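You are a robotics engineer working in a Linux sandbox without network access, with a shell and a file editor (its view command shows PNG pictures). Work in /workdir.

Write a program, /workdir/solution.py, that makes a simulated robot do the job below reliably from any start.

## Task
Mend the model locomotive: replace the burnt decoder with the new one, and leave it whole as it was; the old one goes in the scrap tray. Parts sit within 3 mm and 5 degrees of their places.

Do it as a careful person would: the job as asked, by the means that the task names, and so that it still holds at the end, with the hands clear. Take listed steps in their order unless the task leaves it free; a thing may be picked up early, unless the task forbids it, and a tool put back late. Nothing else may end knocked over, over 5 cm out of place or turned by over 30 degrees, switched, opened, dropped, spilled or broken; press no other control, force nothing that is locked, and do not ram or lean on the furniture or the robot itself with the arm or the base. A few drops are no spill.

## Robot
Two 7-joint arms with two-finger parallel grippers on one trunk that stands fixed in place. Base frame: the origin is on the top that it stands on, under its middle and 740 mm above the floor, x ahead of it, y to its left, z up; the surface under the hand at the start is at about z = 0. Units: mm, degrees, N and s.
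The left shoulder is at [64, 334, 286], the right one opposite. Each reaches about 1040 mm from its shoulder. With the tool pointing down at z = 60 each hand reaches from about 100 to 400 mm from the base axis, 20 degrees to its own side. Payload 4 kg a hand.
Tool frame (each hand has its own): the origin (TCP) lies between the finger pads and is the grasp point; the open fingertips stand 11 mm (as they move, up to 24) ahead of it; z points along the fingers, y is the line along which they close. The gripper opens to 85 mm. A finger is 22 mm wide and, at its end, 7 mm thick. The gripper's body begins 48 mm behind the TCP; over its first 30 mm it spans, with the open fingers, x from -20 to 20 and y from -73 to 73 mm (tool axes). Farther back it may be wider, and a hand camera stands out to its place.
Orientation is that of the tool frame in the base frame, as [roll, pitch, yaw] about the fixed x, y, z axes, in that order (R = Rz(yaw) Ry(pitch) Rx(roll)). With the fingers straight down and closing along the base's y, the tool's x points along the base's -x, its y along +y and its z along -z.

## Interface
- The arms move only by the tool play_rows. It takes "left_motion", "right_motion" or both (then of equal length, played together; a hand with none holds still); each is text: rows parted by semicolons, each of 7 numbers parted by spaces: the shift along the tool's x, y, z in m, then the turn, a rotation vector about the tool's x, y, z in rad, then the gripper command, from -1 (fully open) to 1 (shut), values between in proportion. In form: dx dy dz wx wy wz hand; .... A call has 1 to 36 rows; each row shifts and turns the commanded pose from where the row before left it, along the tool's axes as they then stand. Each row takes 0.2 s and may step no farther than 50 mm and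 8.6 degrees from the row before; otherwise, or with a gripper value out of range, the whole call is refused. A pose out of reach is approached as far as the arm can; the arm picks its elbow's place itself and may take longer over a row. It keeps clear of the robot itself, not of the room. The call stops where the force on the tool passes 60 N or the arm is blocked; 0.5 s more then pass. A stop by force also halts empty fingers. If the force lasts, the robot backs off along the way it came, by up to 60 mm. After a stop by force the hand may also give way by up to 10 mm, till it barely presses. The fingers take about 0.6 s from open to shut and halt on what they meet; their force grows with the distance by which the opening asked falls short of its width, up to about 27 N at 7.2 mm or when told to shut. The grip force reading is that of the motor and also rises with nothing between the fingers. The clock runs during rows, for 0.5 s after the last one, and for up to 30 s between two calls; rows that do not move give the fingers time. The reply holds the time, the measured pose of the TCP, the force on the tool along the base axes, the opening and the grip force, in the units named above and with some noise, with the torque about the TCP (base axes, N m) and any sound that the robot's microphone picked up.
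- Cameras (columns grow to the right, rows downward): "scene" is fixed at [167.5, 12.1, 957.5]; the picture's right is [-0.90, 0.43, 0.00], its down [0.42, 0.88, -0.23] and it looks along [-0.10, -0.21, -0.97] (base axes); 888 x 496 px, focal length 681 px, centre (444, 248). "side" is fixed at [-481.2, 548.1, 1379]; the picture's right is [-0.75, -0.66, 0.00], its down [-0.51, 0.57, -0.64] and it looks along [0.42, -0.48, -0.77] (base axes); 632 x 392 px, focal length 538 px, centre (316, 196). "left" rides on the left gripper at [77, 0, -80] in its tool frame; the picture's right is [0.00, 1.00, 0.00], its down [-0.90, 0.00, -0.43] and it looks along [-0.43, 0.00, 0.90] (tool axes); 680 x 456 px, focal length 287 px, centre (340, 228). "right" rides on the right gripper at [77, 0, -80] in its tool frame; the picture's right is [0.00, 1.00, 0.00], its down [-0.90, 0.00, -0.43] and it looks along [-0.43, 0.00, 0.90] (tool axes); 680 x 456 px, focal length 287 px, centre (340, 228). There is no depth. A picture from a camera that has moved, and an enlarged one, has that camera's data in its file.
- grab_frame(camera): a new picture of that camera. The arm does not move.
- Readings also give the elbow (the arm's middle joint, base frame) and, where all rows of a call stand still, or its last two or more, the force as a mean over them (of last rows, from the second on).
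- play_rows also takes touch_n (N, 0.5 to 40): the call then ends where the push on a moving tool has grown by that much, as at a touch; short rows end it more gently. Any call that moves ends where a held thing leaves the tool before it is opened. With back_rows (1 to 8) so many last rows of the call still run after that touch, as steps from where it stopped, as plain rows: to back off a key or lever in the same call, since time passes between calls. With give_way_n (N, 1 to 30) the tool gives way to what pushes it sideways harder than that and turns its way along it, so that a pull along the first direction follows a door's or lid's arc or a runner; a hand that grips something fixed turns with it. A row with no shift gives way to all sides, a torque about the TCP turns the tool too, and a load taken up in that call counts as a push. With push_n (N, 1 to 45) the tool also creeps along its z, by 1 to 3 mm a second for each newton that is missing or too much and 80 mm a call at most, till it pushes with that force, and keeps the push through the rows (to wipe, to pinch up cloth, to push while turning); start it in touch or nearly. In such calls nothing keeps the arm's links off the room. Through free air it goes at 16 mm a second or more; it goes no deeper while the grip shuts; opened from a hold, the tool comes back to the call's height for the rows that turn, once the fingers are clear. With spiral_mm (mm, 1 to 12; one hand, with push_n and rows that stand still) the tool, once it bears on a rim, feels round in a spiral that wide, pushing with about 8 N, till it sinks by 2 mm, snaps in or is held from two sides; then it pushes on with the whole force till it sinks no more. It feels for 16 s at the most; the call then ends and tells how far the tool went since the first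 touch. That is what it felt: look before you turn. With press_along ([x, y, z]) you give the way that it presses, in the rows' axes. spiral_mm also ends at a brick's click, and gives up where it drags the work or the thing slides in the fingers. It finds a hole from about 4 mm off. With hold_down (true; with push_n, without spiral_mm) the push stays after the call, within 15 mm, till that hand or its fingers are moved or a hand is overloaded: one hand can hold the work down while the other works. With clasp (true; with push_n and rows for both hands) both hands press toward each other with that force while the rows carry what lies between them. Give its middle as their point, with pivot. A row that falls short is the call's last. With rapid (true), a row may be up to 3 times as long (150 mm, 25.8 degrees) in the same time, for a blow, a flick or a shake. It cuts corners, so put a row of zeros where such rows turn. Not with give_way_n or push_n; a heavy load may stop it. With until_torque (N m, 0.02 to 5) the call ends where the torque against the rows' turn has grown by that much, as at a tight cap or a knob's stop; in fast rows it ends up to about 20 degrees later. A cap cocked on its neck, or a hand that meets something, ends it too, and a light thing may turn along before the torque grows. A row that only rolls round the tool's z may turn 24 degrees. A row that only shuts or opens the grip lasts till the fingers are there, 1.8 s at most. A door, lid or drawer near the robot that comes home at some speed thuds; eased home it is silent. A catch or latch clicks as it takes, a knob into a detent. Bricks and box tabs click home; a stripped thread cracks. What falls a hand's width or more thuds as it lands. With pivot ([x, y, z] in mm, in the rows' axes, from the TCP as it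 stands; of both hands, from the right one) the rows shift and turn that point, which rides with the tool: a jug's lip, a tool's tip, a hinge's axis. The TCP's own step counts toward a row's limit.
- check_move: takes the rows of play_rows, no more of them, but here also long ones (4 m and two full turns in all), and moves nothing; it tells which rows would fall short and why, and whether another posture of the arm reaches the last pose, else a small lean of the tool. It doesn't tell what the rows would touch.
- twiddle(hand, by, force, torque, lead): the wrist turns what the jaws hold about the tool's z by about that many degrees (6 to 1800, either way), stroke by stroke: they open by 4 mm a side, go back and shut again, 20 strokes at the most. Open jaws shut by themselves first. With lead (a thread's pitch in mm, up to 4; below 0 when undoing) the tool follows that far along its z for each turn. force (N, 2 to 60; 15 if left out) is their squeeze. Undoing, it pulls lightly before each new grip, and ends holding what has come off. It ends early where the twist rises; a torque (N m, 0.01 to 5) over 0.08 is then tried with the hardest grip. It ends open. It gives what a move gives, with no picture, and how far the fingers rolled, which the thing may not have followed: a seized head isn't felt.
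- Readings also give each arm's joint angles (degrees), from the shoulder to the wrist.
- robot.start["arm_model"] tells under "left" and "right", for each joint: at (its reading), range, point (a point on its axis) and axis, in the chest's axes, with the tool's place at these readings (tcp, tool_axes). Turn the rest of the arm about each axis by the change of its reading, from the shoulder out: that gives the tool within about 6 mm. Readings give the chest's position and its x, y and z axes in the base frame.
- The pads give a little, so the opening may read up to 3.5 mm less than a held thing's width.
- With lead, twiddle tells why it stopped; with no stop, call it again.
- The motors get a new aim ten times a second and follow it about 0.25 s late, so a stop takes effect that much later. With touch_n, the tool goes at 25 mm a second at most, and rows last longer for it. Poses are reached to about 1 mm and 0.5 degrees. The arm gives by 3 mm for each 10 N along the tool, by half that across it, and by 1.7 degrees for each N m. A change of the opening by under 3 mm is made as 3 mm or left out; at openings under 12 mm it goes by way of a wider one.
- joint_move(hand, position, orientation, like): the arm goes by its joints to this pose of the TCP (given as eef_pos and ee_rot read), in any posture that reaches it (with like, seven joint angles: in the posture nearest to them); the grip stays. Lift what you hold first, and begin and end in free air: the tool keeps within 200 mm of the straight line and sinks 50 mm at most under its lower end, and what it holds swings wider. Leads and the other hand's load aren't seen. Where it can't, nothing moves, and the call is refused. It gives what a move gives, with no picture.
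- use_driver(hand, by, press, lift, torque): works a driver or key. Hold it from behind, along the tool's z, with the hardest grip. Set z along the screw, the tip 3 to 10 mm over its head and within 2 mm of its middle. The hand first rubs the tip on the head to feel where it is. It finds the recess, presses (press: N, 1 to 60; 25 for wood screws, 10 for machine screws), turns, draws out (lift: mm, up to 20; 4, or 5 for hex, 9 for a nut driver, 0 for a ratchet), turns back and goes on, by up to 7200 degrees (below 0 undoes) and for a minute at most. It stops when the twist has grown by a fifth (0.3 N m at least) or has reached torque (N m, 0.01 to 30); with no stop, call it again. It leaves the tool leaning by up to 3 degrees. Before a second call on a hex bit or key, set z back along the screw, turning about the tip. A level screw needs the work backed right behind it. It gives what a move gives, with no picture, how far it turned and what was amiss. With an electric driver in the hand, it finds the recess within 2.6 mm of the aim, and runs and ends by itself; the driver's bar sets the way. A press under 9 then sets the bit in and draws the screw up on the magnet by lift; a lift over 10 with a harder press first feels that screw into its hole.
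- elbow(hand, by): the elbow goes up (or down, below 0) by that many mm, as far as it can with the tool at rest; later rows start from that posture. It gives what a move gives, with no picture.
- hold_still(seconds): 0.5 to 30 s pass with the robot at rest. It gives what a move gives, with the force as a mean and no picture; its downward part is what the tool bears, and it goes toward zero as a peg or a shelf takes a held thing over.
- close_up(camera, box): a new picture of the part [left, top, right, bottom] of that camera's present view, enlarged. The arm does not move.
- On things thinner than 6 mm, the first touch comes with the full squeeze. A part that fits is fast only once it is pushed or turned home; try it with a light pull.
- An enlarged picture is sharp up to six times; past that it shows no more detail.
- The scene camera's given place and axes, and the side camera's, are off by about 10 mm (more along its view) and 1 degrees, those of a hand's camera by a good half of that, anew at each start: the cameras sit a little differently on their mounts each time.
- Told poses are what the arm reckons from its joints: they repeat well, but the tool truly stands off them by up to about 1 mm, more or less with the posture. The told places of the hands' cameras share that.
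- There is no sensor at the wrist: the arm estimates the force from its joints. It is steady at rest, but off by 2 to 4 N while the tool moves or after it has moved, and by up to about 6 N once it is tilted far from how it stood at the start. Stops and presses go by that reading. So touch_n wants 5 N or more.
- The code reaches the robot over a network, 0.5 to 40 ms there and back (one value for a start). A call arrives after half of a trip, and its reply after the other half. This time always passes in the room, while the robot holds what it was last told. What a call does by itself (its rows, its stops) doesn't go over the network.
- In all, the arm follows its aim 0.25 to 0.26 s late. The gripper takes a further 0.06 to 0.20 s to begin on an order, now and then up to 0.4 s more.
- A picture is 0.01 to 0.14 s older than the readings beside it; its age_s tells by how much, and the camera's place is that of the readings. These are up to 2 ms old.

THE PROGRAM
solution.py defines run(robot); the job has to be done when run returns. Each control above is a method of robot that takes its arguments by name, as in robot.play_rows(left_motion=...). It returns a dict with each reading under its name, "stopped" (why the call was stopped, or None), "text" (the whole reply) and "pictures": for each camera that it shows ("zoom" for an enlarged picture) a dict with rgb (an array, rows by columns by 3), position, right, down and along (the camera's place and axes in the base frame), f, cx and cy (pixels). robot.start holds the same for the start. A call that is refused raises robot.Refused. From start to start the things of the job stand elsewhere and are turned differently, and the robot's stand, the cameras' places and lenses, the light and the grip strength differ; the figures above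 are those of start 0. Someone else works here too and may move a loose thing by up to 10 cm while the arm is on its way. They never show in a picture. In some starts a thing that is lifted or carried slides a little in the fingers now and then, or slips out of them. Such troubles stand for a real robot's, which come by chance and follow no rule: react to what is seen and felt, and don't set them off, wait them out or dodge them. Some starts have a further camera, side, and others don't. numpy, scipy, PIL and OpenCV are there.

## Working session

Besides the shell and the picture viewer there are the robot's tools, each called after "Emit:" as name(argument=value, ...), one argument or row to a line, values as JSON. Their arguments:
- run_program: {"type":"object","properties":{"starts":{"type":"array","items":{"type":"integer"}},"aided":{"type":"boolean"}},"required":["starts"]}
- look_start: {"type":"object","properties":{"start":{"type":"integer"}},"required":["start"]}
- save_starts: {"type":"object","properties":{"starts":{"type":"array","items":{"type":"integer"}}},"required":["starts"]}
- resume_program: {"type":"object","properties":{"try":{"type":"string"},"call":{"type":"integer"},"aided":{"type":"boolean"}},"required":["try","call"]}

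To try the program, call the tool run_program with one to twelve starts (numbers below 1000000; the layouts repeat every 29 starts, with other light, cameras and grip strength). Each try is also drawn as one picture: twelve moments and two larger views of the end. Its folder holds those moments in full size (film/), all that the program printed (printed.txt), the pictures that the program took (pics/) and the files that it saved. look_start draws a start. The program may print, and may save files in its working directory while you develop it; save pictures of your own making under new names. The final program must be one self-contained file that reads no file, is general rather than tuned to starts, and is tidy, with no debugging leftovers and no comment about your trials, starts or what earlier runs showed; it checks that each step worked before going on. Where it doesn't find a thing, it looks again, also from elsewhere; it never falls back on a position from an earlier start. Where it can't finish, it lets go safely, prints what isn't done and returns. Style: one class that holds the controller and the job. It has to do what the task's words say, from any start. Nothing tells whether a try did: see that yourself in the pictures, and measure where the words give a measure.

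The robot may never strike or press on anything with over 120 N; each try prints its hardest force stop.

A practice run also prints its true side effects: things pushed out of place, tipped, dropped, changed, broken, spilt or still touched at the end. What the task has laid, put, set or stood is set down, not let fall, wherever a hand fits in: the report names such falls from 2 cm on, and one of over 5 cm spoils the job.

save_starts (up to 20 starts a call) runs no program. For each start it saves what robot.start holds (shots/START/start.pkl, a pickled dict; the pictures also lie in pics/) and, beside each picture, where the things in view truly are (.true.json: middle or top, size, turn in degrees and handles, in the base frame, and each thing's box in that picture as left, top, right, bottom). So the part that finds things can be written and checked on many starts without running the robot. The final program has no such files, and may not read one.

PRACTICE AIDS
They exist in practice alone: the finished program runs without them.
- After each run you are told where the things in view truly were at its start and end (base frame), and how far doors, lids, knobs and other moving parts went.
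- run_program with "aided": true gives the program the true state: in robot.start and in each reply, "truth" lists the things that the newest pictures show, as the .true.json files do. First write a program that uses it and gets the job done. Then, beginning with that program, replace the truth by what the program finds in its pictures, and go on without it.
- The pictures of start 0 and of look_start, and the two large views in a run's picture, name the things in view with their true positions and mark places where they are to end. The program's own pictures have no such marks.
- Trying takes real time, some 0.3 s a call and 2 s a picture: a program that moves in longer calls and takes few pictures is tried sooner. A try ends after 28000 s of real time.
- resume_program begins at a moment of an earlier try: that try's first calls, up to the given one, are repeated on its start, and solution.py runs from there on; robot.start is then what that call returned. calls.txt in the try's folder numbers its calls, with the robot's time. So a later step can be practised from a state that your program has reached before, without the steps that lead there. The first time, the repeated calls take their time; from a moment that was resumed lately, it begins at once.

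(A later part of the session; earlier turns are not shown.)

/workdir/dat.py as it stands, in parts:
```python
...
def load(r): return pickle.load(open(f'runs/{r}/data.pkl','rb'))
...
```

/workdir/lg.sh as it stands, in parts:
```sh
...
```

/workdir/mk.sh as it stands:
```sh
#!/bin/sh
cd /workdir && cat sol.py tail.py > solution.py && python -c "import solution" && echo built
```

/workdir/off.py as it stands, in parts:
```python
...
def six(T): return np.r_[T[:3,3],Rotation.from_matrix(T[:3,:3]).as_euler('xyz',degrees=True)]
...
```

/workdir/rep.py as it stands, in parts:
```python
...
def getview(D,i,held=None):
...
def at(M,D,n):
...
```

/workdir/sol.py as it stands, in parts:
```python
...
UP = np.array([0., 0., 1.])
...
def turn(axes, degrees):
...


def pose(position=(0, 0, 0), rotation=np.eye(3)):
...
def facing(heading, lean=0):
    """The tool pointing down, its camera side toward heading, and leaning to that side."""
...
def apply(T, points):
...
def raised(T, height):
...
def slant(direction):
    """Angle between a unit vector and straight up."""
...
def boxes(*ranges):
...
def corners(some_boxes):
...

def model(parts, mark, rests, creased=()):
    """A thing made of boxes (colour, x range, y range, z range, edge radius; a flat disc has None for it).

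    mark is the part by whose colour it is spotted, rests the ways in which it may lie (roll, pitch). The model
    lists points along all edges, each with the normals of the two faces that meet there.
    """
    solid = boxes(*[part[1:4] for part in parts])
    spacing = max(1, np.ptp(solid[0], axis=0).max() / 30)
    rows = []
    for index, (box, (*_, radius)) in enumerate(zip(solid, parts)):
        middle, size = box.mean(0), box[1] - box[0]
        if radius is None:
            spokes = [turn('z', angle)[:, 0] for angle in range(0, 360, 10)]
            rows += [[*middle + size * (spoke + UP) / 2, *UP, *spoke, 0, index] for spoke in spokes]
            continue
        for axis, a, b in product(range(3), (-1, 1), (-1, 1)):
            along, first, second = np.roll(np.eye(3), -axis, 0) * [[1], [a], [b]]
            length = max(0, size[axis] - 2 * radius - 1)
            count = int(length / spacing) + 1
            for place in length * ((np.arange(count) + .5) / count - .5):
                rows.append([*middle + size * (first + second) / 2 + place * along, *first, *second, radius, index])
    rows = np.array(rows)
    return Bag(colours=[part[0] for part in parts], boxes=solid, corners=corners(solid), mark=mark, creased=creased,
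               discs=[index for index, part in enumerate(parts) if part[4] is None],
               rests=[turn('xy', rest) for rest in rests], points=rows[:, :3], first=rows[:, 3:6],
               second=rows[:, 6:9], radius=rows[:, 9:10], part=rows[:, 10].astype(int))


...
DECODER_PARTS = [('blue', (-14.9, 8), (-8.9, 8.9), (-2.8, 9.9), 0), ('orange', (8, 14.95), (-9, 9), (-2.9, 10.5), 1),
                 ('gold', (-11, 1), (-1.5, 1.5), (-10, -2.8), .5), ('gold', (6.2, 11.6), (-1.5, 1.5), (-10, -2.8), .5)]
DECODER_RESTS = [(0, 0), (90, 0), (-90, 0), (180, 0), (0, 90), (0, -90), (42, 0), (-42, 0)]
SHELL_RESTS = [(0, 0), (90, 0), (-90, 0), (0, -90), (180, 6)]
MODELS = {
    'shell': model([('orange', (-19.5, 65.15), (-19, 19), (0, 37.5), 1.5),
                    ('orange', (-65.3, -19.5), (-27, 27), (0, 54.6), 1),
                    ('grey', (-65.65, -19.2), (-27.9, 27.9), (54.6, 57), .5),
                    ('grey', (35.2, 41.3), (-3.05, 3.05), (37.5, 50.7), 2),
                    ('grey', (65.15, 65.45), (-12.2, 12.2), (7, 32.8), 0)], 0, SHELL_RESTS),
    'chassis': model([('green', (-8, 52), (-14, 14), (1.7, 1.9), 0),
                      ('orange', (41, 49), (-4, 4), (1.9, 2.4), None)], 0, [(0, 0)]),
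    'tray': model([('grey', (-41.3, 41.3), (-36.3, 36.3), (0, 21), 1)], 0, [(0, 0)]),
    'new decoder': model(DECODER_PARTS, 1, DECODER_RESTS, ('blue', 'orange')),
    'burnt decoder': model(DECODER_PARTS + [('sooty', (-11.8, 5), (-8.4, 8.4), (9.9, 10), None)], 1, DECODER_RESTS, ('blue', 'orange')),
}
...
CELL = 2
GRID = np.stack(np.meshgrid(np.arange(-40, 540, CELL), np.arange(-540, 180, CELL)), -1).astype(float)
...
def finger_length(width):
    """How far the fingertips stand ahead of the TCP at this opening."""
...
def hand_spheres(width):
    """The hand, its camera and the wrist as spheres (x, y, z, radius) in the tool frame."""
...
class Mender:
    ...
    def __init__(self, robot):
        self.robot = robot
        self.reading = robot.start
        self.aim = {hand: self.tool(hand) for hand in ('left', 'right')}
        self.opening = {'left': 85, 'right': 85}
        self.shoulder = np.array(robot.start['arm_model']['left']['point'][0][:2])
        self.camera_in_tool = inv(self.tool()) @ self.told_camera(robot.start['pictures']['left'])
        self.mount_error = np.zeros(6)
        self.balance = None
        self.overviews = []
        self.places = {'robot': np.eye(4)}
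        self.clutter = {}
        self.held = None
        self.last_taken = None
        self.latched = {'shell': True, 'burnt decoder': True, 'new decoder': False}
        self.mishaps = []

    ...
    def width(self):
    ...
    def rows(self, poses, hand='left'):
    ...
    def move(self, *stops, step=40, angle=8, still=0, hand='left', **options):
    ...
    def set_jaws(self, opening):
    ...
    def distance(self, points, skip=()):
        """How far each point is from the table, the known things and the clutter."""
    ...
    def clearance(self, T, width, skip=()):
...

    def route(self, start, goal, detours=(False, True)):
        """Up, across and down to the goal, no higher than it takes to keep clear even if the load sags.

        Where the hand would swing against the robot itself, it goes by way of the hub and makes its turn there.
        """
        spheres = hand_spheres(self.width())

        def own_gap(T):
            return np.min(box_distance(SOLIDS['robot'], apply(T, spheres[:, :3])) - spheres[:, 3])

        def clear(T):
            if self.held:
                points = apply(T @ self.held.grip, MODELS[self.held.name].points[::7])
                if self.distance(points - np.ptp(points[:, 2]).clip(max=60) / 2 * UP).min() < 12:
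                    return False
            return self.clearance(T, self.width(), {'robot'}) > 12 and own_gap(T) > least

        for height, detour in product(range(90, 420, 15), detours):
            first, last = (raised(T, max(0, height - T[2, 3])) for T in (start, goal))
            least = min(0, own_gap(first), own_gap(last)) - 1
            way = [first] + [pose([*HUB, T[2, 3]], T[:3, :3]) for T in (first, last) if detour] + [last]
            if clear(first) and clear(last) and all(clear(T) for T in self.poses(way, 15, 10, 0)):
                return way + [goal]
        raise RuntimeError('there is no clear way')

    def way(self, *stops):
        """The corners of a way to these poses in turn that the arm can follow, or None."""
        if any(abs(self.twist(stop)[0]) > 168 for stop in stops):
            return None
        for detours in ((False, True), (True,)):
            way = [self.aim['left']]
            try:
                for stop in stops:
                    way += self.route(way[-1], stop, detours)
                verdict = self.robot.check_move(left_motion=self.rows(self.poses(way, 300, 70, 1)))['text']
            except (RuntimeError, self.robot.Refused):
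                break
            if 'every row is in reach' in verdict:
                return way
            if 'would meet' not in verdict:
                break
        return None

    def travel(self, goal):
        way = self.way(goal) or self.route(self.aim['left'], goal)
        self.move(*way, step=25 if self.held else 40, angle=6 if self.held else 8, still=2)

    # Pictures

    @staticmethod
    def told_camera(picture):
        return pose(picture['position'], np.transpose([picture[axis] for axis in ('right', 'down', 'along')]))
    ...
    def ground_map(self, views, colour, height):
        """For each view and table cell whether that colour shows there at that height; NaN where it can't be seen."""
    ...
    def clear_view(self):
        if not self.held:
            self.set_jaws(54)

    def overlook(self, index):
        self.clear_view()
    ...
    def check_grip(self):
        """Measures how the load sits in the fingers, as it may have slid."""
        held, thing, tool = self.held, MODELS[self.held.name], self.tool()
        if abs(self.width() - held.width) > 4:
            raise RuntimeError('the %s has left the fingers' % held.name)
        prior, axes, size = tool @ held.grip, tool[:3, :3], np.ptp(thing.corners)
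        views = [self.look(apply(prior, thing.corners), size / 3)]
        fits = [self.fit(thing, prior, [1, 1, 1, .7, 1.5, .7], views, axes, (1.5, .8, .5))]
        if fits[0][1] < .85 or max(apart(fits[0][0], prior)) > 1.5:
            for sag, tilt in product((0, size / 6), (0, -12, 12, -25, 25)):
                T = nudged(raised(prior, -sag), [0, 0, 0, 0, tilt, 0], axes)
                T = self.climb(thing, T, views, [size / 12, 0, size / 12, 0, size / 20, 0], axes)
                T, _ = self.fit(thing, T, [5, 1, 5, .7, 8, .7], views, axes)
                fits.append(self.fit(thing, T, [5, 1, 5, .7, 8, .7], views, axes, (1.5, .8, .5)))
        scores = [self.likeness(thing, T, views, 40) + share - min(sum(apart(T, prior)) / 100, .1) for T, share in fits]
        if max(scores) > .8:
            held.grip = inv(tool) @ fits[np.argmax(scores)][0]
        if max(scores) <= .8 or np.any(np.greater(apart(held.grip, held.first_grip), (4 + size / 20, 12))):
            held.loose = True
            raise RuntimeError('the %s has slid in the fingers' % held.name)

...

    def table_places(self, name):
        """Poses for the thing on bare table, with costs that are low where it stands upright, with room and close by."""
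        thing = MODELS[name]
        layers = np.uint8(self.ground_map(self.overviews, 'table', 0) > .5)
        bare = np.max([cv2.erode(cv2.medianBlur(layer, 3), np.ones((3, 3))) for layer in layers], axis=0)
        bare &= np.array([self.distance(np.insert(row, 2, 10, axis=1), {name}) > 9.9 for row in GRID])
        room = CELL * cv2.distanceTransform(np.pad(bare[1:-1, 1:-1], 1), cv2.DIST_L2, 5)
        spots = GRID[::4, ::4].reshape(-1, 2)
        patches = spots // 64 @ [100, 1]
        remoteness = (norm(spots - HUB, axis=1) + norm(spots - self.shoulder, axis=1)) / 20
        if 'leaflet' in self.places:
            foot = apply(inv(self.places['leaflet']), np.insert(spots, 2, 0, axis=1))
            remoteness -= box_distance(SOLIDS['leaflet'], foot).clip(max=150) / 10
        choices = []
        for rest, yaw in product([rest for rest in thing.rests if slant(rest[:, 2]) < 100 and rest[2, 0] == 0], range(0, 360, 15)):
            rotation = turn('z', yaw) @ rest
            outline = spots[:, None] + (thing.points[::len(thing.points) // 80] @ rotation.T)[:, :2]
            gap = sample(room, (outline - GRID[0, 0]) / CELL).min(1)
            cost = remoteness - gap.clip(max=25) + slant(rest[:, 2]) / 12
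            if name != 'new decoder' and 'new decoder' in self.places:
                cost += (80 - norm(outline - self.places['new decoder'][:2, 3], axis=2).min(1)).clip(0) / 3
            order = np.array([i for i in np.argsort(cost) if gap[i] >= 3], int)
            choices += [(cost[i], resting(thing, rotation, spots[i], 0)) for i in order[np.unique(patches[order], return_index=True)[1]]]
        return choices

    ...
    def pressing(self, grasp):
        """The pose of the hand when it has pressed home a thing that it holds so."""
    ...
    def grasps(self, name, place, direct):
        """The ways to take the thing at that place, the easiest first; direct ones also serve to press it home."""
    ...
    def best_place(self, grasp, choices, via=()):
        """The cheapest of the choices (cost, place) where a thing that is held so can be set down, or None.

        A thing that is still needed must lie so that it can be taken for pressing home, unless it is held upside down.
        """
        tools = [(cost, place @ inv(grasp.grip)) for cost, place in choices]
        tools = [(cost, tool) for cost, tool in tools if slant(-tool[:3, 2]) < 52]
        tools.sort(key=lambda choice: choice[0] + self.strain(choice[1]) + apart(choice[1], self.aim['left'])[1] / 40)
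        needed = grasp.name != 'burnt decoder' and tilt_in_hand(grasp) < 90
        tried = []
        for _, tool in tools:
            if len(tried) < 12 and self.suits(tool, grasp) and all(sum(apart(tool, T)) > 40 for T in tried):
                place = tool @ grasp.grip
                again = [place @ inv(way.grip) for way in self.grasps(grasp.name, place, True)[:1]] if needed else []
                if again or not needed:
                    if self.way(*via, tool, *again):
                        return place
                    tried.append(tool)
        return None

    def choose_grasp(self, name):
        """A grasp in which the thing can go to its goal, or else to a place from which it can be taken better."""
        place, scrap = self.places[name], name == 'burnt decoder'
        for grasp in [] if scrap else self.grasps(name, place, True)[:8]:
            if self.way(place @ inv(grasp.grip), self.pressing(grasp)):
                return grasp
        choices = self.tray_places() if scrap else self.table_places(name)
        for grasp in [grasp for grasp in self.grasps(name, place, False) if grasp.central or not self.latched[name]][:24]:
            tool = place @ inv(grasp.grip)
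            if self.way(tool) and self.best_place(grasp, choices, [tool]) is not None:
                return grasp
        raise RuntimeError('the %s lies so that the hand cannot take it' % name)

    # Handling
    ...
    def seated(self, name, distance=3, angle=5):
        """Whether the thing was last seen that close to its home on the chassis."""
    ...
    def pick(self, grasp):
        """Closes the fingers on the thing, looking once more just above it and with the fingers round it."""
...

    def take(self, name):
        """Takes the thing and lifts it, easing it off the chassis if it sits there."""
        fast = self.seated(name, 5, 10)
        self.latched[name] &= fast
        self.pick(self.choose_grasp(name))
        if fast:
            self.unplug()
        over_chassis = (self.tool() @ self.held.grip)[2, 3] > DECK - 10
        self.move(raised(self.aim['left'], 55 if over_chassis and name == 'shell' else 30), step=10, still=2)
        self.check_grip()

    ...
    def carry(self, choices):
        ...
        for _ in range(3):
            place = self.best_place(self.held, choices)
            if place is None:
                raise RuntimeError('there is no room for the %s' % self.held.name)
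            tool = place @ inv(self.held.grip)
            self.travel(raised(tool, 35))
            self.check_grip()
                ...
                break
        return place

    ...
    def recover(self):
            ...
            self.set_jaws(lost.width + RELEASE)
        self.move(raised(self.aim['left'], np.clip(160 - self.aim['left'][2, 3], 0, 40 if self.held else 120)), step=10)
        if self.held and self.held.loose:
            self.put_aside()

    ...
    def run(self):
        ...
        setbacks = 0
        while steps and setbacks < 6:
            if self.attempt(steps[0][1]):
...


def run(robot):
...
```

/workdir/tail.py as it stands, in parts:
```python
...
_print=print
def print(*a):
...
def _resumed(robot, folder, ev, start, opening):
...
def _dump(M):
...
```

View /workdir/v/t.png

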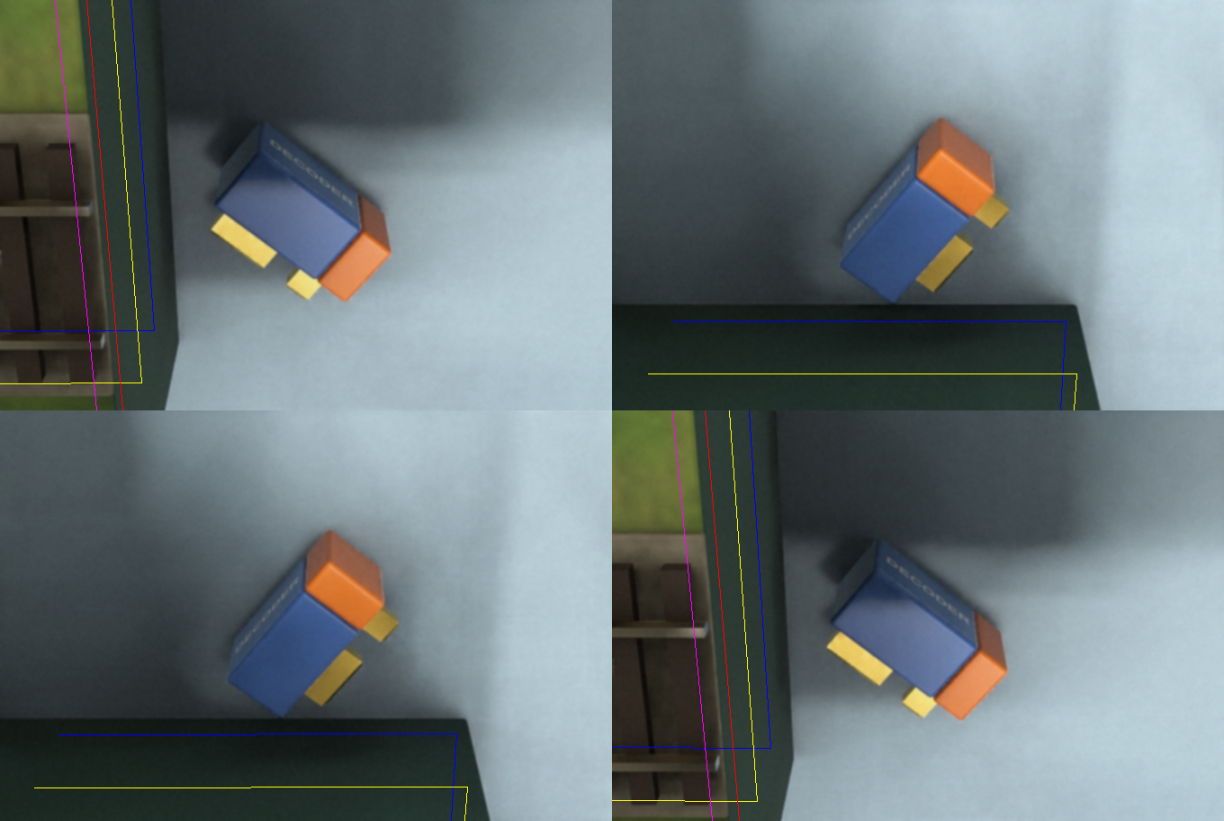

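```bash
cd /workdir && cat > ed5.py <<'EOF'
s=open('sol.py').read()
def rep(a,b,n=1):
    global s
    assert s.count(a)==n,(s.count(a),a)
    s=s.replace(a,b)
# loads in routes
rep('''    def route(self, start, goal, detours=(False, True)):''','''    def route(self, start, goal, load, detours=(False, True)):''')
rep('''        spheres = hand_spheres(self.width())

        def own_gap''','''        width, skip = (load.width, {load.name}) if load else (self.width(), set())
        spheres = hand_spheres(width)

        def own_gap''')
rep('''            if self.held:
                points = apply(T @ self.held.grip, MODELS[self.held.name].points[::7])
                if self.distance(points - np.ptp(points[:, 2]).clip(max=60) / 2 * UP).min() < 12:
                    return False
            return self.clearance(T, self.width(), {'robot'}) > 12 and own_gap(T) > least
''','''            if load:
                points = apply(T @ load.grip, MODELS[load.name].points[::7])
                if self.distance(points - np.ptp(points[:, 2]).clip(max=60) / 2 * UP, skip).min() < 12:
                    return False
            return self.clearance(T, width, skip | {'robot'}) > 12 and own_gap(T) > least
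''')
rep('''    def way(self, *stops):
        """The corners of a way to these poses in turn that the arm can follow, or None."""
''','''    def way(self, *stops, grasp=None):
        """The corners of a way to these poses in turn that the arm can follow, or None.

        An empty hand takes the grasp, if one is given, at the first stop; a load is put down at the next stop.
        """
''')
rep('''                for stop in stops:
                    way += self.route(way[-1], stop, detours)
''','''                for stop, load in zip(stops, [self.held, None] if self.held else [None, grasp, None]):
                    way += self.route(way[-1], stop, load, detours)
''')
rep("self.route(self.aim['left'], goal)","self.route(self.aim['left'], goal, self.held)")
rep("self.way(*via, tool, *again)","self.way(*via, tool, *again, grasp=grasp)")
rep("self.way(place @ inv(grasp.grip), self.pressing(grasp))","self.way(place @ inv(grasp.grip), self.pressing(grasp), grasp=grasp)")
# bare map
rep('''        self.clutter = {}
''','''        self.clutter = {}
        self.bare = np.zeros(GRID.shape[:2], np.uint8)
''')
a=s.index("    def table_places(self, name):"); b=s.index("        spots = GRID[::4, ::4]")
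s=s[:a]+'''    def table_places(self, name, rotations=None, patch=64):
        """Poses for the thing on bare table, the best in each patch for each rotation.

        Their costs are low where it stands upright, with room and close by.
        """
        thing = MODELS[name]
        for layer in np.uint8(self.ground_map(self.overviews, 'table', 0) > .5):
            self.bare |= cv2.erode(cv2.medianBlur(layer, 3), np.ones((3, 3)))
        free = self.bare & np.array([self.distance(np.insert(row, 2, 10, axis=1), {name}) > 9.9 for row in GRID])
        room = CELL * cv2.distanceTransform(np.pad(free[1:-1, 1:-1], 1), cv2.DIST_L2, 5)
'''+s[b:]
rep("spots // 64 @","spots // patch @")
rep('''        for rest, yaw in product([rest for rest in thing.rests if slant(rest[:, 2]) < 100 and rest[2, 0] == 0], range(0, 360, 15)):
            rotation = turn('z', yaw) @ rest
''','''        for rotation in rotations or [turn('z', yaw) @ rest for rest in thing.stands for yaw in range(0, 360, 15)]:
''')
rep("slant(rest[:, 2]) / 12","slant(rotation[:, 2]) / 12")
rep('''def model(parts, mark, rests, creased=()):''','''def model(parts, mark, stands=((0, 0),), rests=(), creased=()):''')
rep('''    mark is the part by whose colour it is spotted, rests the ways in which it may lie (roll, pitch). The model
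    lists points along all edges, each with the normals of the two faces that meet there.''','''    mark is the part by whose colour it is spotted. stands are the ways in which it may be put down (roll, pitch),
    rests further ways in which it may be found lying. The model lists points along all edges, each with the normals
    of the two faces that meet there.''')
rep('''               rests=[turn('xy', rest) for rest in rests], points=rows[:, :3], first=rows[:, 3:6],
               second=rows[:, 6:9], radius=rows[:, 9:10], part=rows[:, 10].astype(int))''','''               stands=[turn('xy', way) for way in stands], rests=[turn('xy', way) for way in (*stands, *rests)],
               points=rows[:, :3], first=rows[:, 3:6], second=rows[:, 6:9], radius=rows[:, 9:10],
               part=rows[:, 10].astype(int))''')
rep('''DECODER_RESTS = [(0, 0), (90, 0), (-90, 0), (180, 0), (0, 90), (0, -90), (42, 0), (-42, 0)]
SHELL_RESTS = [(0, 0), (90, 0), (-90, 0), (0, -90), (180, 6)]
''','''DECODER_WAYS = dict(mark=1, stands=[(0, 0), (42, 0), (-42, 0), (90, 0), (-90, 0)], rests=[(180, 0), (0, 90), (0, -90)],
                    creased=('blue', 'orange'))
''')
rep('''(7, 32.8), 0)], 0, SHELL_RESTS),''','''(7, 32.8), 0)],
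                   mark=0, stands=[(0, 0), (90, 0), (-90, 0), (0, -90)], rests=[(180, 6)]),''')
rep("(1.9, 2.4), None)], 0, [(0, 0)]),","(1.9, 2.4), None)], mark=0),")
rep("(0, 21), 1)], 0, [(0, 0)]),","(0, 21), 1)], mark=0),")
rep("model(DECODER_PARTS, 1, DECODER_RESTS, ('blue', 'orange'))","model(DECODER_PARTS, **DECODER_WAYS)")
rep("(9.9, 10), None)], 1, DECODER_RESTS, ('blue', 'orange'))","(9.9, 10), None)], **DECODER_WAYS)")
# slides
rep("(4 + size / 20, 12)","(2 + size / 7, 28)")
rep('''            if place is None:
                raise RuntimeError('there is no room for the %s' % self.held.name)
''','''            if place is None:
                self.held.loose = True
                raise RuntimeError('there is no room for the %s' % self.held.name)
''')
rep('''        self.move(raised(self.aim['left'], np.clip(160 - self.aim['left'][2, 3], 0, 40 if self.held else 120)), step=10)
        if self.held and self.held.loose:
''','''        if not self.held:
            self.move(raised(self.aim['left'], np.clip(130 - self.aim['left'][2, 3], 0, 50)), step=10)
        elif self.held.loose:
''')
rep("setbacks < 6","setbacks < 8")
# dragging
rep('''        """A grasp in which the thing can go to its goal, or else to a place from which it can be taken better."""''',
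'''        """A grasp in which the thing can go to its goal, or else to a place from which it can be taken better, or None."""''')
rep('''        raise RuntimeError('the %s lies so that the hand cannot take it' % name)
''','''        return None

    def choose_drag(self, name):
        """Where the shut fingertips can bear on the thing, and a shift that slides it to where it can be taken."""
        thing, place = MODELS[name], self.places[name]
        body, outline = apply(place, corners(thing.boxes[:1])), apply(place, thing.points[::5]).clip([-1e3, -1e3, 8])
        top = [*body.mean(0)[:2], body[:, 2].max()]
        tools = [pose(top, facing(*way)) @ pose([0, 0, -finger_length(0)]) for way in product(range(0, 360, 15), (0, -20, 20))]
        tools = sorted([T for T in tools if self.clearance(T, 0, {name}) > 1], key=self.strain)
        shifts = [(cost, (goal - place)[:3, 3] * [1, 1, 0]) for cost, goal in self.table_places(name, [place[:3, :3]], 24)]
        shifts = sorted([way for way in shifts if 20 < norm(way[1]) < 120], key=lambda way: way[0] + norm(way[1]) / 10)
        least, tries = min(3, self.distance(outline, {name}).min()) - 1, 0
        for _, shift in shifts:
            steps = np.linspace(0, shift, 12)
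            if self.distance(np.concatenate(outline + steps[:, None]), {name}).min() < least:
                continue
            fitting = [T for T in tools if all(self.clearance(pose(step) @ T, 0, {name}) > 1 for step in steps[1::2])]
            for tool in fitting[:12:4] if self.grasps(name, pose(shift) @ place, False) else []:
                tries += 1
                if tries < 12 and self.way(tool, pose(shift) @ tool):
                    return tool, shift
        raise RuntimeError('the %s lies so that the hand cannot take it' % name)
''')
rep('''    def take(self, name):
        """Takes the thing and lifts it, easing it off the chassis if it sits there."""
        fast = self.seated(name, 5, 10)
        self.latched[name] &= fast
        self.pick(self.choose_grasp(name))
''','''    def drag(self, name):
        """Slides a thing out of a spot that is too cramped for a grasp."""
        tool, shift = self.choose_drag(name)
        self.set_jaws(0)
        self.travel(raised(tool, 12))
        if self.move(raised(tool, -6), step=1.5, touch_n=5):
            self.move(pose(shift) @ self.aim['left'], step=4)
        self.places[name] = pose(shift) @ self.places[name]
        self.move(raised(self.aim['left'], 40), step=8)

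    def take(self, name):
        """Takes the thing and lifts it, easing it off the chassis if it sits there."""
        fast = self.seated(name, 5, 10)
        self.latched[name] &= fast
        grasp = self.choose_grasp(name)
        if not grasp:
            if not fast:
                self.drag(name)
            raise RuntimeError('there was no room to take the %s' % name)
        self.pick(grasp)
''')
open('sol.py','w').write(s)
EOF
python ed5.py && ./mk.sh; grep -n "E25" -A4 runs/026_start9/log.txt | cut -c1-150; grep -n "E25" -B4 runs/026_start9/log.txt | cut -c1-150; cat > t26.py <<'EOF'
from rep import *
import sys,time
M,D=run('026_start9'); e,vs=at(M,D,25); M.places['new decoder']=e['T']; M.overviews=[getview(D,i) for i in range(3)]
M.robot.check_move=lambda **k:{'text':'every row is in reach'}
t=time.time(); tool,shift=M.choose_drag('new decoder'); print(six(tool).round(),shift,time.time()-t)
EOF
python t26.py
```

```text
built
100:E25 search new decoder [275.6 42.4 9.8 -89.5 0.3 -129.7] v[29, 30] like 0.79 cpu 4 truth [275.0, 42.0, 9.0] y-129.0 t90
101-## Setback: the new decoder lies so that the hand cannot take it
102-142   t206 p2 [271.9 40.4 109.8] [180.0 0.0 -90.1] F[0.6 0.0 -0.5] w54.1  
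103-143   t208 p5 [271.5 40.5 158.4] [-179.9 0.0 -90.1] F[-0.1 0.0 -1.8] w54.1  
104-146   t209 p4 [272.1 40.6 107.4] [180.0 0.0 -90.1] F[0.3 0.5 -0.1] w54.1  
96-132   t178 p14 [169.2 -100.5 378.9] [179.9 0.0 0.0] F[1.6 -0.8 -1.1] w54.1  
97-E24 search new decoder [275.6 41.9 12.4 -90.7 0.9 -129.1] v[26, 27, 28] like 0.53 cpu 15 truth [275.0, 42.0, 9.0] y-129.0 t90
98-136   t196 p10 [271.2 40.8 110.3] [179.9 0.0 -0.1] F[0.5 -1.7 -0.1] w54.1  
99-140   t199 p14 [271.9 40.4 109.8] [180.0 0.0 -90.1] F[0.6 0.0 -0.5] w54.1  
100:E25 search new decoder [275.6 42.4 9.8 -89.5 0.3 -129.7] v[29, 30] like 0.79 cpu 4 truth [275.0, 42.0, 9.0] y-129.0 t90
[281.  43.  43. 180.   0.  75.] [-11.64802735 -22.42576091  -0.        ] 0.6496813297271729
```

```bash
cd /workdir && cat > res.sh <<'EOF'
#!/bin/sh
# res.sh folder event start opening first_step(2=shell off,3=scrap,4=plug,5=refit) [extra python]
cd /workdir; cat sol.py tail.py > solution.py; cat >> solution.py <<EOT

def run(robot):
    P,M=_resumed(robot,'$1',$2,$3,$4); k=$5; t0=_tm.time()
    M.park_right_arm=M.survey=lambda:None
    if k>2: M.remove_shell=lambda:None; M.latched['shell']=False
    if k>3: M.scrap_burnt_decoder=lambda:None; M.latched['burnt decoder']=False
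    if k>4:
        inst=M.install; M.install=lambda n,*a: n=='shell' and inst(n,*a); M.latched['new decoder']=True
    e=_pk.load(open('/workdir/runs/$1/dev.pkl','rb'))['events'][$2]
    if e['what']=='search': M.places[e['name']]=e['T']
    if M.held: M.last_taken=M.held.name; M.held.first_grip=M.held.grip; M.held.loose=False
    $6
    try: M.run()
    except Exception: print(_tb.format_exc()[-500:])
    _print('calls',P.n,'checks',P.checks,'pics',len(M.all),'sim',round(P.t),'real',round(_tm.time()-t0)); _dump(M)
EOT
python -c "import solution" && echo built
EOF
chmod +x res.sh; ./res.sh 026_start9 25 9 54 4; sed -n 139,143p runs/026_start9/calls.txt | cut -c1-100
```

```text
built
139 196.1 s check_move
140 199.4 s play_rows
141 199.4 s close_up
142 206.2 s play_rows
143 207.7 s play_rows
```

Emit:
resume_program(
  try="026_start9",
  call=141,
  aided=true,
)

```text
start 9: the program ran to its end; ended at 511 s after 211 calls; force stops 0; side effects: none; picture: runs/027_start9/film.png
truly, at the start (base frame, mm): new decoder middle [255.0, -52.0, 10.0], turned -145.0 degrees; locomotive shell middle [180.0, -220.0, 79.0], turned -90.0 degrees; scrap top [64.0, -124.0, 4.0], turned 175.0 degrees; locomotive leaflet middle [405.0, -237.0, 133.0], turned -94.0 degrees; locomotive chassis middle [180.0, -220.0, 46.0], turned -90.0 degrees
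truly, at the end (base frame, mm): new decoder middle [180.0, -240.0, 64.0], turned -91.0 degrees; locomotive shell middle [180.0, -219.0, 79.0], turned -91.0 degrees; burnt decoder middle [64.0, -125.0, 14.0], turned -94.0 degrees; scrap top [64.0, -124.0, 4.0], turned 175.0 degrees; locomotive chassis middle [180.0, -220.0, 46.0], turned -91.0 degrees; locomotive leaflet middle [405.0, -237.0, 133.0], turned -94.0 degrees; scrap tray middle [64.0, -124.0, 11.0], turned 175.0 degrees; antistatic pad middle [160.0, -55.0, 6.0], turned -90.0 degrees; blue plug middle [179.0, 80.0, 7.0], turned -90.0 degrees; blue lead middle [65.0, 109.0, 3.0]; blue plug middle [179.0, 138.0, 7.0], turned -90.0 degrees
Setback: there was no room to take the new decoder
Setback: there was no room to take the new decoder
Setback: there was no room to take the new decoder
calls 211 checks 64 pics 39 sim 511 real 457
```

```bash
cd /workdir && ./lg.sh '027*' '.' 75 all | grep -v ' check ' | cut -c1-150
```

```text
## Done: parking the right arm
## Done: finding the things
## Done: taking the shell off
## Done: putting the burnt in the scrap tray
  3   t201 p3 [273.0 41.3 108.3] [180.0 0.0 -90.1] F[0.3 -0.5 -1] w54.1  
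  7   t204 p14 [272.8 40.9 108] [-179.9 0.1 0] F[1.0 0.1 -0.4] w54.1  
E0 search new [275.6 42.7 9.4 -90.3 -0.2 -129.9] v[0, 1] like 0.80 cpu 4 tr[275, 42, 9] y-129.0 t90
 10   t213 p1 [272.8 40.9 108] [-179.9 0.1 -0.1] F[1.1 -0.1 -0.6] w0.0  
 12   t216 p14 [280.3 43.4 53.8] [179.9 0.1 75.2] F[0.8 -0.5 -1.2] w0.0  
 13   t219 p13 [280.5 43.6 42] [179.9 0.1 75.2] F[1.0 -0.7 -0.6] w0.0 T5 TOUCH row 11
 14   t221 p7 [268.3 20.7 41.9] [179.9 0.1 75.1] F[0.7 0.3 -1.2] w0.0  
 15   t222 p6 [268.6 19.9 82.5] [179.9 0.2 75.1] F[0.6 0.5 -0.8] w0.0  
## Setback: there was no room to take the new
 16   t223 p2 [268.7 20.2 82] [179.9 0.1 75.2] F[0.6 0.2 -0.9] w0.0  
 17   t225 p5 [268.6 20.7 130.3] [179.9 0.2 75.2] F[-0.2 -1.0 -1.5] w0.0  
 18   t226 p1 [268.6 20.8 130.1] [179.9 0.1 75.2] F[-0.3 -0.9 -1.4] w54.7  
 21   t227 p3 [261.1 18.0 108.5] [-179.9 -0.2 75.2] F[0.8 -0.6 -0.8] w54.7  
 25   t235 p36 [260.8 18.2 108.3] [179.7 0.0 165.1] F[0.9 0.2 -3.1] w54.7  
E1 search new [272.0 35.8 10.0 -90.1 -0.9 -129.1] v[2, 3] like 0.78 cpu 5 tr[272, 36, 9] y-129.0 t90
 28   t245 p1 [260.9 18.2 108.4] [179.7 0.1 165.2] F[0.9 0.1 -3.2] w0.0  
 30   t252 p35 [276.7 36.6 54.8] [-179.7 -0.1 59.9] F[1.2 -1.6 -1.1] w0.0  
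 31   t255 p13 [276.5 35.7 41.8] [-179.7 -0.1 59.9] F[0.4 -0.3 -0.1] w0.0 T5 TOUCH row 11
 32   t257 p8 [260.4 11.4 41.9] [-179.7 -0.1 59.9] F[0.1 -0.1 -0.5] w0.0  
 33   t259 p6 [260.6 11.9 81.9] [-179.7 0.0 59.9] F[1.9 -0.3 -0.6] w0.0  
## Setback: there was no room to take the new
 34   t260 p2 [260.6 11.9 82.2] [-179.7 -0.1 59.9] F[1.6 -0.3 -0.5] w0.0  
 35   t261 p5 [260.5 11.2 130.3] [-179.8 0.0 59.9] F[1.5 -0.1 -0.8] w0.0  
 36   t262 p1 [260.3 12.0 130.4] [-179.8 0.0 59.9] F[1.5 -0.1 -1] w54.1  
 39   t264 p3 [252.9 10.7 109.3] [179.7 -0.2 59.8] F[1.2 0.0 -1.3] w54.1  
 43   t267 p14 [252.9 10.2 109.1] [-179.8 -0.2 -30.2] F[0.8 0.4 -0.7] w54.1  
E2 search new [269.9 33.5 10.0 -89.2 0.6 -129.1] v[4, 5] like 0.84 cpu 5 tr[269, 33, 9] y-129.0 t90
 47   t273 p3 [266.8 31.6 108.9] [-179.8 -0.2 -30.1] F[0.3 0.1 -1.2] w54.1  
 51   t277 p14 [266.6 31.7 109] [179.7 -0.2 60] F[1.0 -1.0 -1.3] w54.1  
E3 search new [269.9 33.3 9.7 -88.5 0.1 -128] v[6, 7] like 0.75 cpu 4 tr[269, 33, 9] y-129.0 t90
 54   t286 p1 [266.6 31.6 109.1] [179.7 -0.2 60] F[1.0 -0.9 -1.3] w0.0  
 56   t287 p4 [274.8 33.9 54.2] [179.7 -0.2 60] F[1.2 -0.5 -1] w0.0  
 57   t290 p13 [275.0 33.2 41.9] [179.7 -0.2 60] F[1.5 0.4 0.5] w0.0 T5 TOUCH row 11
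 58   t292 p7 [260.9 12.6 41.8] [179.7 -0.2 59.9] F[0.9 1.0 -0.5] w0.0  
 59   t293 p6 [261.0 12.0 82.2] [179.6 -0.1 60] F[1.5 0.3 -0.9] w0.0  
## Setback: there was no room to take the new
 60   t294 p2 [260.9 12.3 81.8] [179.7 -0.2 60] F[1.4 0.3 -0.8] w0.0  
 61   t296 p5 [261.8 12.7 130.6] [179.6 -0.1 60] F[0.6 -0.3 -1] w0.0  
 62   t297 p1 [261.7 12.6 129.8] [179.6 -0.2 60] F[0.6 -1.0 -0.9] w54.4  
 65   t298 p3 [253.0 10.8 109.2] [-180.0 0.2 60] F[0.3 -1.6 -0.2] w54.1  
 69   t302 p14 [253.5 10.4 108.9] [-180.0 0.0 -30.1] F[0.3 -0.9 -1.6] w54.1  
E4 search new [266.9 30.3 9.6 -90.5 0.3 -129.1] v[8, 9] like 0.81 cpu 5 tr[266, 30, 9] y-129.0 t90
 73   t308 p3 [263.6 29.0 108.4] [179.9 0.0 -30] F[-0.2 -0.4 -1.5] w54.1  
 77   t311 p14 [263.8 29.3 108.3] [-180.0 0.1 59.9] F[0.8 -0.3 -1.4] w54.1  
E5 search new [267.1 30.3 10.0 -88.4 -0.1 -128.2] v[10, 11] like 0.74 cpu 4 tr[266, 30, 9] y-129.0 t90
## pick new w30 tool [277 23 28 -180 -28 142]
 81   t321 p1 [263.8 29.2 108.4] [-180.0 0.1 59.9] F[0.8 -0.1 -1.3] w41.9  
 83   t328 p36 [275.5 23.9 119.8] [-179.9 -25.7 170.1] F[1.7 0.4 -0.7] w41.9  
 84   t330 p8 [276.1 23.1 52.7] [-179.7 -28.6 141.6] F[1.7 0.6 0.4] w41.9  
E6 track new [267.1 29.5 9.4 -88.5 -0.4 -129.5] v[12] share 0.70 tr[266, 30, 9] y-129.0 t90
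 86   t332 p2 [276.7 22.5 51.6] [-179.2 -28.9 140.1] F[-0.3 0.0 0.3] w42.2  
 87   t334 p8 [276.1 21.9 27] [-179.2 -28.9 140.1] F[0.2 0.7 -0.8] w41.9 T7 
E7 track new [266.8 29.3 9.1 -88.7 -0.7 -129.6] v[13] share 0.71 tr[266, 30, 9] y-129.0 t90
 89   t335 p2 [276.2 21.9 27.2] [-179.2 -28.9 140.1] F[0.2 0.7 -0.9] w41.9  
 90   t336 p1 [275.6 21.6 26.9] [-179.2 -28.9 140.1] F[0.0 0.5 -1] w30.1  
 91   t338 p6 [275.9 21.9 57] [-179.2 -28.8 140.1] F[1.4 1.7 -1.6] w30.1  
E8 grip new [267.0 29.1 38.4 -89.9 -0.5 -130.4] v[14] in hand [1.1 0.1 21.8 -61.2 -0.6 -89.4] tr[266, 30, 39] y-130.0 t90
 96   t353 p36 [274.8 -50.8 104.6] [-179.7 -0.7 -46.6] F[-1.4 0.6 -1.3] w30.1  
 97   t359 p28 [273.4 -101.8 65.1] [-178.7 19.3 75.8] F[2.0 -0.4 -1] w30.1  
E9 grip new [272.2 -106.3 44.6 -40.1 -1.1 164.6] v[15] in hand [2.3 0.4 20.8 -59.4 0.1 -89.2] tr[272, -107, 44] y165.0 t42
 99   t362 p3 [272.3 -104.3 59] [-179.8 17.5 75.9] F[1.6 -0.9 -0.6] w30.1  
100   t364 p7 [272.7 -103.9 32] [-179.8 17.5 75.9] F[0.8 -1.3 -0.3] w30.1 T6 
101   t366 p5 [272.5 -103.8 30] [-179.7 17.6 75.9] F[0.8 -0.8 4.8] w30.1 T6 
102   t367 p1 [272.4 -103.6 30] [-179.7 17.5 75.9] F[0.9 -1.2 0.2] w36.8  
103   t369 p5 [272.4 -103.6 73.7] [-179.8 17.6 75.9] F[0.9 -1.2 0.1] w36.8  
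104   t370 p1 [272.3 -103.6 73.6] [-179.8 17.6 75.9] F[0.9 -1.2 0.1] w54.1  
107   t373 p11 [269.3 -105.2 113.9] [-180.0 0.2 30.8] F[0.1 0.0 -1.5] w54.1  
111   t379 p31 [269.6 -105.4 113.4] [-179.7 0.1 165.8] F[0.8 0.1 -0.7] w54.1  
E10 search new [272.9 -107.3 8.6 -41.7 0.7 165.5] v[16, 17] like 0.87 cpu 4 tr[272, -108, 8] y166.0 t41
## pick new w30 tool [270 -119 29 -179 32 -104]
```

```bash
cd /workdir && python - <<'EOF'
s=open('sol.py').read()
a="""            self.move(pose(shift) @ self.aim['left'], step=4)
"""
b="""            bearing = raised(self.aim['left'], -2.2)
            self.move(bearing, pose(shift) @ bearing, step=4)
"""
assert a in s
open('sol.py','w').write(s.replace(a,b))
EOF
./mk.sh
```

```text
built
```

Emit:
run_program(
  starts=[9,14,11,20,24,26,27,28],
  aided=true,
)

```text
start 9: the program ran to its end; ended at 252 s after 188 calls; force stops 0; side effects: none; picture: runs/028_start9/film.png
truly, at the start (base frame, mm): new decoder middle [255.0, -52.0, 10.0], turned -145.0 degrees; locomotive shell middle [180.0, -220.0, 79.0], turned -90.0 degrees; scrap top [64.0, -124.0, 4.0], turned 175.0 degrees; locomotive leaflet middle [405.0, -237.0, 133.0], turned -94.0 degrees; locomotive chassis middle [180.0, -220.0, 46.0], turned -90.0 degrees
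truly, at the end (base frame, mm): new decoder middle [180.0, -241.0, 64.0], turned -90.0 degrees; locomotive shell middle [180.0, -220.0, 79.0], turned -90.0 degrees; burnt decoder middle [65.0, -125.0, 14.0], turned -94.0 degrees; scrap top [64.0, -124.0, 4.0], turned 175.0 degrees; locomotive chassis middle [180.0, -221.0, 46.0], turned -90.0 degrees; locomotive leaflet middle [405.0, -237.0, 133.0], turned -94.0 degrees; scrap tray middle [64.0, -124.0, 11.0], turned 175.0 degrees; antistatic pad middle [160.0, -55.0, 6.0], turned -90.0 degrees; blue plug middle [179.0, 80.0, 7.0], turned -90.0 degrees; blue lead middle [65.0, 109.0, 3.0]; blue plug middle [179.0, 138.0, 7.0], turned -90.0 degrees
calls 188 checks 53 pics 42 sim 252 real 498 cpu 68

start 14: the program ran to its end; ended at 329 s after 240 calls; force stops 0; side effects: none; picture: runs/028_start14/film.png
truly, at the start (base frame, mm): new decoder middle [42.0, -239.0, 10.0], turned 141.0 degrees; locomotive shell middle [180.0, -220.0, 79.0], turned -90.0 degrees; scrap top [81.0, -107.0, 4.0], turned -1.0 degrees; locomotive leaflet middle [381.0, -215.0, 133.0], turned -87.0 degrees; wiring chart middle [469.0, 295.0, 145.0], turned -90.0 degrees
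truly, at the end (base frame, mm): new decoder middle [179.0, -239.0, 64.0], turned -90.0 degrees; locomotive shell middle [179.0, -219.0, 79.0], turned -90.0 degrees; burnt decoder middle [83.0, -107.0, 14.0], turned -91.0 degrees; scrap top [81.0, -107.0, 4.0], turned -1.0 degrees; locomotive chassis middle [179.0, -220.0, 46.0], turned -90.0 degrees; locomotive leaflet middle [381.0, -215.0, 133.0], turned -87.0 degrees; scrap tray middle [81.0, -107.0, 11.0], turned -1.0 degrees; antistatic pad middle [160.0, -55.0, 6.0], turned -90.0 degrees; blue plug middle [179.0, 80.0, 7.0], turned -90.0 degrees; blue lead middle [65.0, 109.0, 3.0]; blue plug middle [179.0, 138.0, 7.0], turned -90.0 degrees
Setback: something is in the way of the shell
calls 240 checks 65 pics 51 sim 329 real 605 cpu 84

start 11: the program ran to its end; ended at 311 s after 275 calls; force stops 0; side effects: none; picture: runs/028_start11/film.png
truly, at the start (base frame, mm): new decoder middle [229.0, -81.0, 10.0], turned -14.0 degrees; locomotive shell middle [180.0, -219.0, 79.0], turned -90.0 degrees; scrap top [87.0, -166.0, 4.0], turned -66.0 degrees; locomotive leaflet middle [408.0, -266.0, 133.0], turned -83.0 degrees; locomotive chassis middle [180.0, -220.0, 46.0], turned -90.0 degrees; scrap tray middle [87.0, -166.0, 11.0], turned -66.0 degrees
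truly, at the end (base frame, mm): new decoder middle [181.0, -241.0, 64.0], turned -90.0 degrees; locomotive shell middle [181.0, -221.0, 79.0], turned -90.0 degrees; burnt decoder middle [89.0, -165.0, 14.0], turned -95.0 degrees; scrap top [87.0, -166.0, 4.0], turned -66.0 degrees; locomotive chassis middle [181.0, -221.0, 46.0], turned -90.0 degrees; scrap tray middle [87.0, -166.0, 11.0], turned -66.0 degrees; locomotive leaflet middle [408.0, -266.0, 133.0], turned -83.0 degrees; antistatic pad middle [160.0, -55.0, 6.0], turned -90.0 degrees; blue plug middle [178.0, 80.0, 7.0], turned -90.0 degrees; blue lead middle [65.0, 109.0, 3.0]; blue plug middle [178.0, 138.0, 7.0], turned -90.0 degrees
Setback: the arm fell short of its aim
Setback: there is no room for the new decoder
calls 275 checks 111 pics 48 sim 311 real 663 cpu 92

start 20: the program ran to its end; ended at 279 s after 198 calls; force stops 0; side effects: none; picture: runs/028_start20/film.png
truly, at the start (base frame, mm): new decoder middle [220.0, -34.0, 10.0], turned -7.0 degrees; locomotive shell middle [180.0, -219.0, 79.0], turned -90.0 degrees; scrap top [80.0, -215.0, 4.0], turned -22.0 degrees; locomotive leaflet middle [405.0, -231.0, 133.0], turned -82.0 degrees; locomotive chassis middle [180.0, -220.0, 46.0], turned -90.0 degrees; scrap tray middle [80.0, -215.0, 11.0], turned -22.0 degrees; wiring chart middle [469.0, 295.0, 145.0], turned -90.0 degrees; antistatic pad middle [160.0, -55.0, 6.0], turned -90.0 degrees
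truly, at the end (base frame, mm): new decoder middle [181.0, -241.0, 64.0], turned -90.0 degrees; locomotive shell middle [181.0, -220.0, 79.0], turned -90.0 degrees; burnt decoder middle [71.0, -211.0, 14.0], turned -22.0 degrees; scrap top [80.0, -215.0, 4.0], turned -22.0 degrees; locomotive chassis middle [181.0, -220.0, 46.0], turned -90.0 degrees; scrap tray middle [80.0, -215.0, 11.0], turned -22.0 degrees; locomotive leaflet middle [405.0, -231.0, 133.0], turned -82.0 degrees; antistatic pad middle [160.0, -55.0, 6.0], turned -90.0 degrees; blue plug middle [178.0, 80.0, 7.0], turned -90.0 degrees; blue lead middle [65.0, 109.0, 3.0]; blue plug middle [178.0, 138.0, 7.0], turned -90.0 degrees
calls 198 checks 60 pics 41 sim 279 real 537 cpu 69

start 24: the program ran to its end; ended at 255 s after 197 calls; force stops 0; side effects: none; picture: runs/028_start24/film.png
truly, at the start (base frame, mm): new decoder middle [86.0, -48.0, 10.0], turned -37.0 degrees; locomotive shell middle [180.0, -219.0, 79.0], turned -90.0 degrees; scrap top [67.0, -150.0, 4.0], turned 176.0 degrees; locomotive leaflet middle [343.0, -166.0, 133.0], turned -89.0 degrees; locomotive chassis middle [180.0, -220.0, 46.0], turned -90.0 degrees
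truly, at the end (base frame, mm): locomotive shell middle [180.0, -219.0, 79.0], turned -90.0 degrees; burnt decoder middle [68.0, -150.0, 14.0], turned -94.0 degrees; scrap top [67.0, -150.0, 4.0], turned 176.0 degrees; locomotive chassis middle [180.0, -220.0, 46.0], turned -90.0 degrees; locomotive leaflet middle [343.0, -166.0, 133.0], turned -89.0 degrees; scrap tray middle [67.0, -150.0, 11.0], turned 176.0 degrees; antistatic pad middle [160.0, -55.0, 6.0], turned -90.0 degrees; blue plug middle [178.0, 80.0, 7.0], turned -90.0 degrees; blue lead middle [65.0, 109.0, 3.0]; blue plug middle [178.0, 138.0, 7.0], turned -90.0 degrees
calls 197 checks 53 pics 42 sim 255 real 473 cpu 65

start 26: the program ran to its end; ended at 259 s after 196 calls; force stops 0; side effects: none; picture: runs/028_start26/film.png
truly, at the start (base frame, mm): new decoder middle [260.0, -33.0, 10.0], turned -150.0 degrees; locomotive shell middle [180.0, -219.0, 79.0], turned -90.0 degrees; scrap top [83.0, -209.0, 4.0], turned -54.0 degrees; locomotive leaflet middle [386.0, -294.0, 133.0], turned -94.0 degrees; locomotive chassis middle [180.0, -220.0, 46.0], turned -90.0 degrees; scrap tray middle [83.0, -209.0, 11.0], turned -54.0 degrees
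truly, at the end (base frame, mm): new decoder middle [179.0, -240.0, 64.0], turned -90.0 degrees; locomotive shell middle [179.0, -220.0, 79.0], turned -90.0 degrees; burnt decoder middle [84.0, -210.0, 14.0], turned -24.0 degrees; scrap top [83.0, -209.0, 4.0], turned -54.0 degrees; locomotive chassis middle [179.0, -220.0, 46.0], turned -90.0 degrees; scrap tray middle [83.0, -209.0, 11.0], turned -54.0 degrees; locomotive leaflet middle [386.0, -294.0, 133.0], turned -94.0 degrees; antistatic pad middle [160.0, -55.0, 6.0], turned -90.0 degrees; blue plug middle [178.0, 80.0, 7.0], turned -90.0 degrees; blue lead middle [65.0, 109.0, 3.0]
calls 196 checks 55 pics 41 sim 258 real 440 cpu 64

start 27: the program ran to its end; ended at 274 s after 196 calls; force stops 0; side effects: none; picture: runs/028_start27/film.png
truly, at the start (base frame, mm): new decoder middle [214.0, -71.0, 10.0], turned -116.0 degrees; locomotive shell middle [180.0, -220.0, 79.0], turned -90.0 degrees; scrap top [80.0, -220.0, 4.0], turned 159.0 degrees; locomotive leaflet middle [390.0, -240.0, 133.0], turned -84.0 degrees; locomotive chassis middle [180.0, -220.0, 46.0], turned -90.0 degrees
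truly, at the end (base frame, mm): new decoder middle [180.0, -241.0, 64.0], turned -89.0 degrees; locomotive shell middle [180.0, -221.0, 79.0], turned -90.0 degrees; burnt decoder middle [82.0, -220.0, 14.0], turned 39.0 degrees; scrap top [80.0, -220.0, 4.0], turned 159.0 degrees; locomotive chassis middle [180.0, -221.0, 46.0], turned -89.0 degrees; scrap tray middle [80.0, -220.0, 11.0], turned 159.0 degrees; locomotive leaflet middle [390.0, -240.0, 133.0], turned -84.0 degrees; antistatic pad middle [160.0, -55.0, 6.0], turned -90.0 degrees; blue lead middle [65.0, 109.0, 3.0]; blue plug middle [179.0, 138.0, 7.0], turned -90.0 degrees
calls 196 checks 54 pics 42 sim 274 real 508 cpu 69

start 28: the program ran to its end; ended at 295 s after 210 calls; force stops 0; side effects: none; picture: runs/028_start28/film.png
truly, at the start (base frame, mm): new decoder middle [162.0, 26.0, 10.0], turned -159.0 degrees; locomotive shell middle [180.0, -220.0, 79.0], turned -90.0 degrees; scrap top [87.0, -230.0, 4.0], turned -176.0 degrees; locomotive leaflet middle [345.0, -223.0, 133.0], turned -95.0 degrees; locomotive chassis middle [180.0, -220.0, 46.0], turned -90.0 degrees; wiring chart middle [469.0, 295.0, 145.0], turned -90.0 degrees
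truly, at the end (base frame, mm): new decoder middle [180.0, -241.0, 64.0], turned -90.0 degrees; locomotive shell middle [180.0, -220.0, 79.0], turned -89.0 degrees; burnt decoder middle [89.0, -223.0, 14.0], turned 125.0 degrees; scrap top [87.0, -230.0, 4.0], turned -176.0 degrees; locomotive chassis middle [180.0, -221.0, 46.0], turned -90.0 degrees; locomotive leaflet middle [345.0, -223.0, 133.0], turned -95.0 degrees; scrap tray middle [87.0, -230.0, 11.0], turned -176.0 degrees; antistatic pad middle [160.0, -55.0, 6.0], turned -90.0 degrees; blue plug middle [179.0, 80.0, 7.0], turned -90.0 degrees; blue lead middle [65.0, 109.0, 3.0]; blue plug middle [179.0, 138.0, 7.0], turned -90.0 degrees
calls 210 checks 65 pics 41 sim 295 real 536 cpu 77
```

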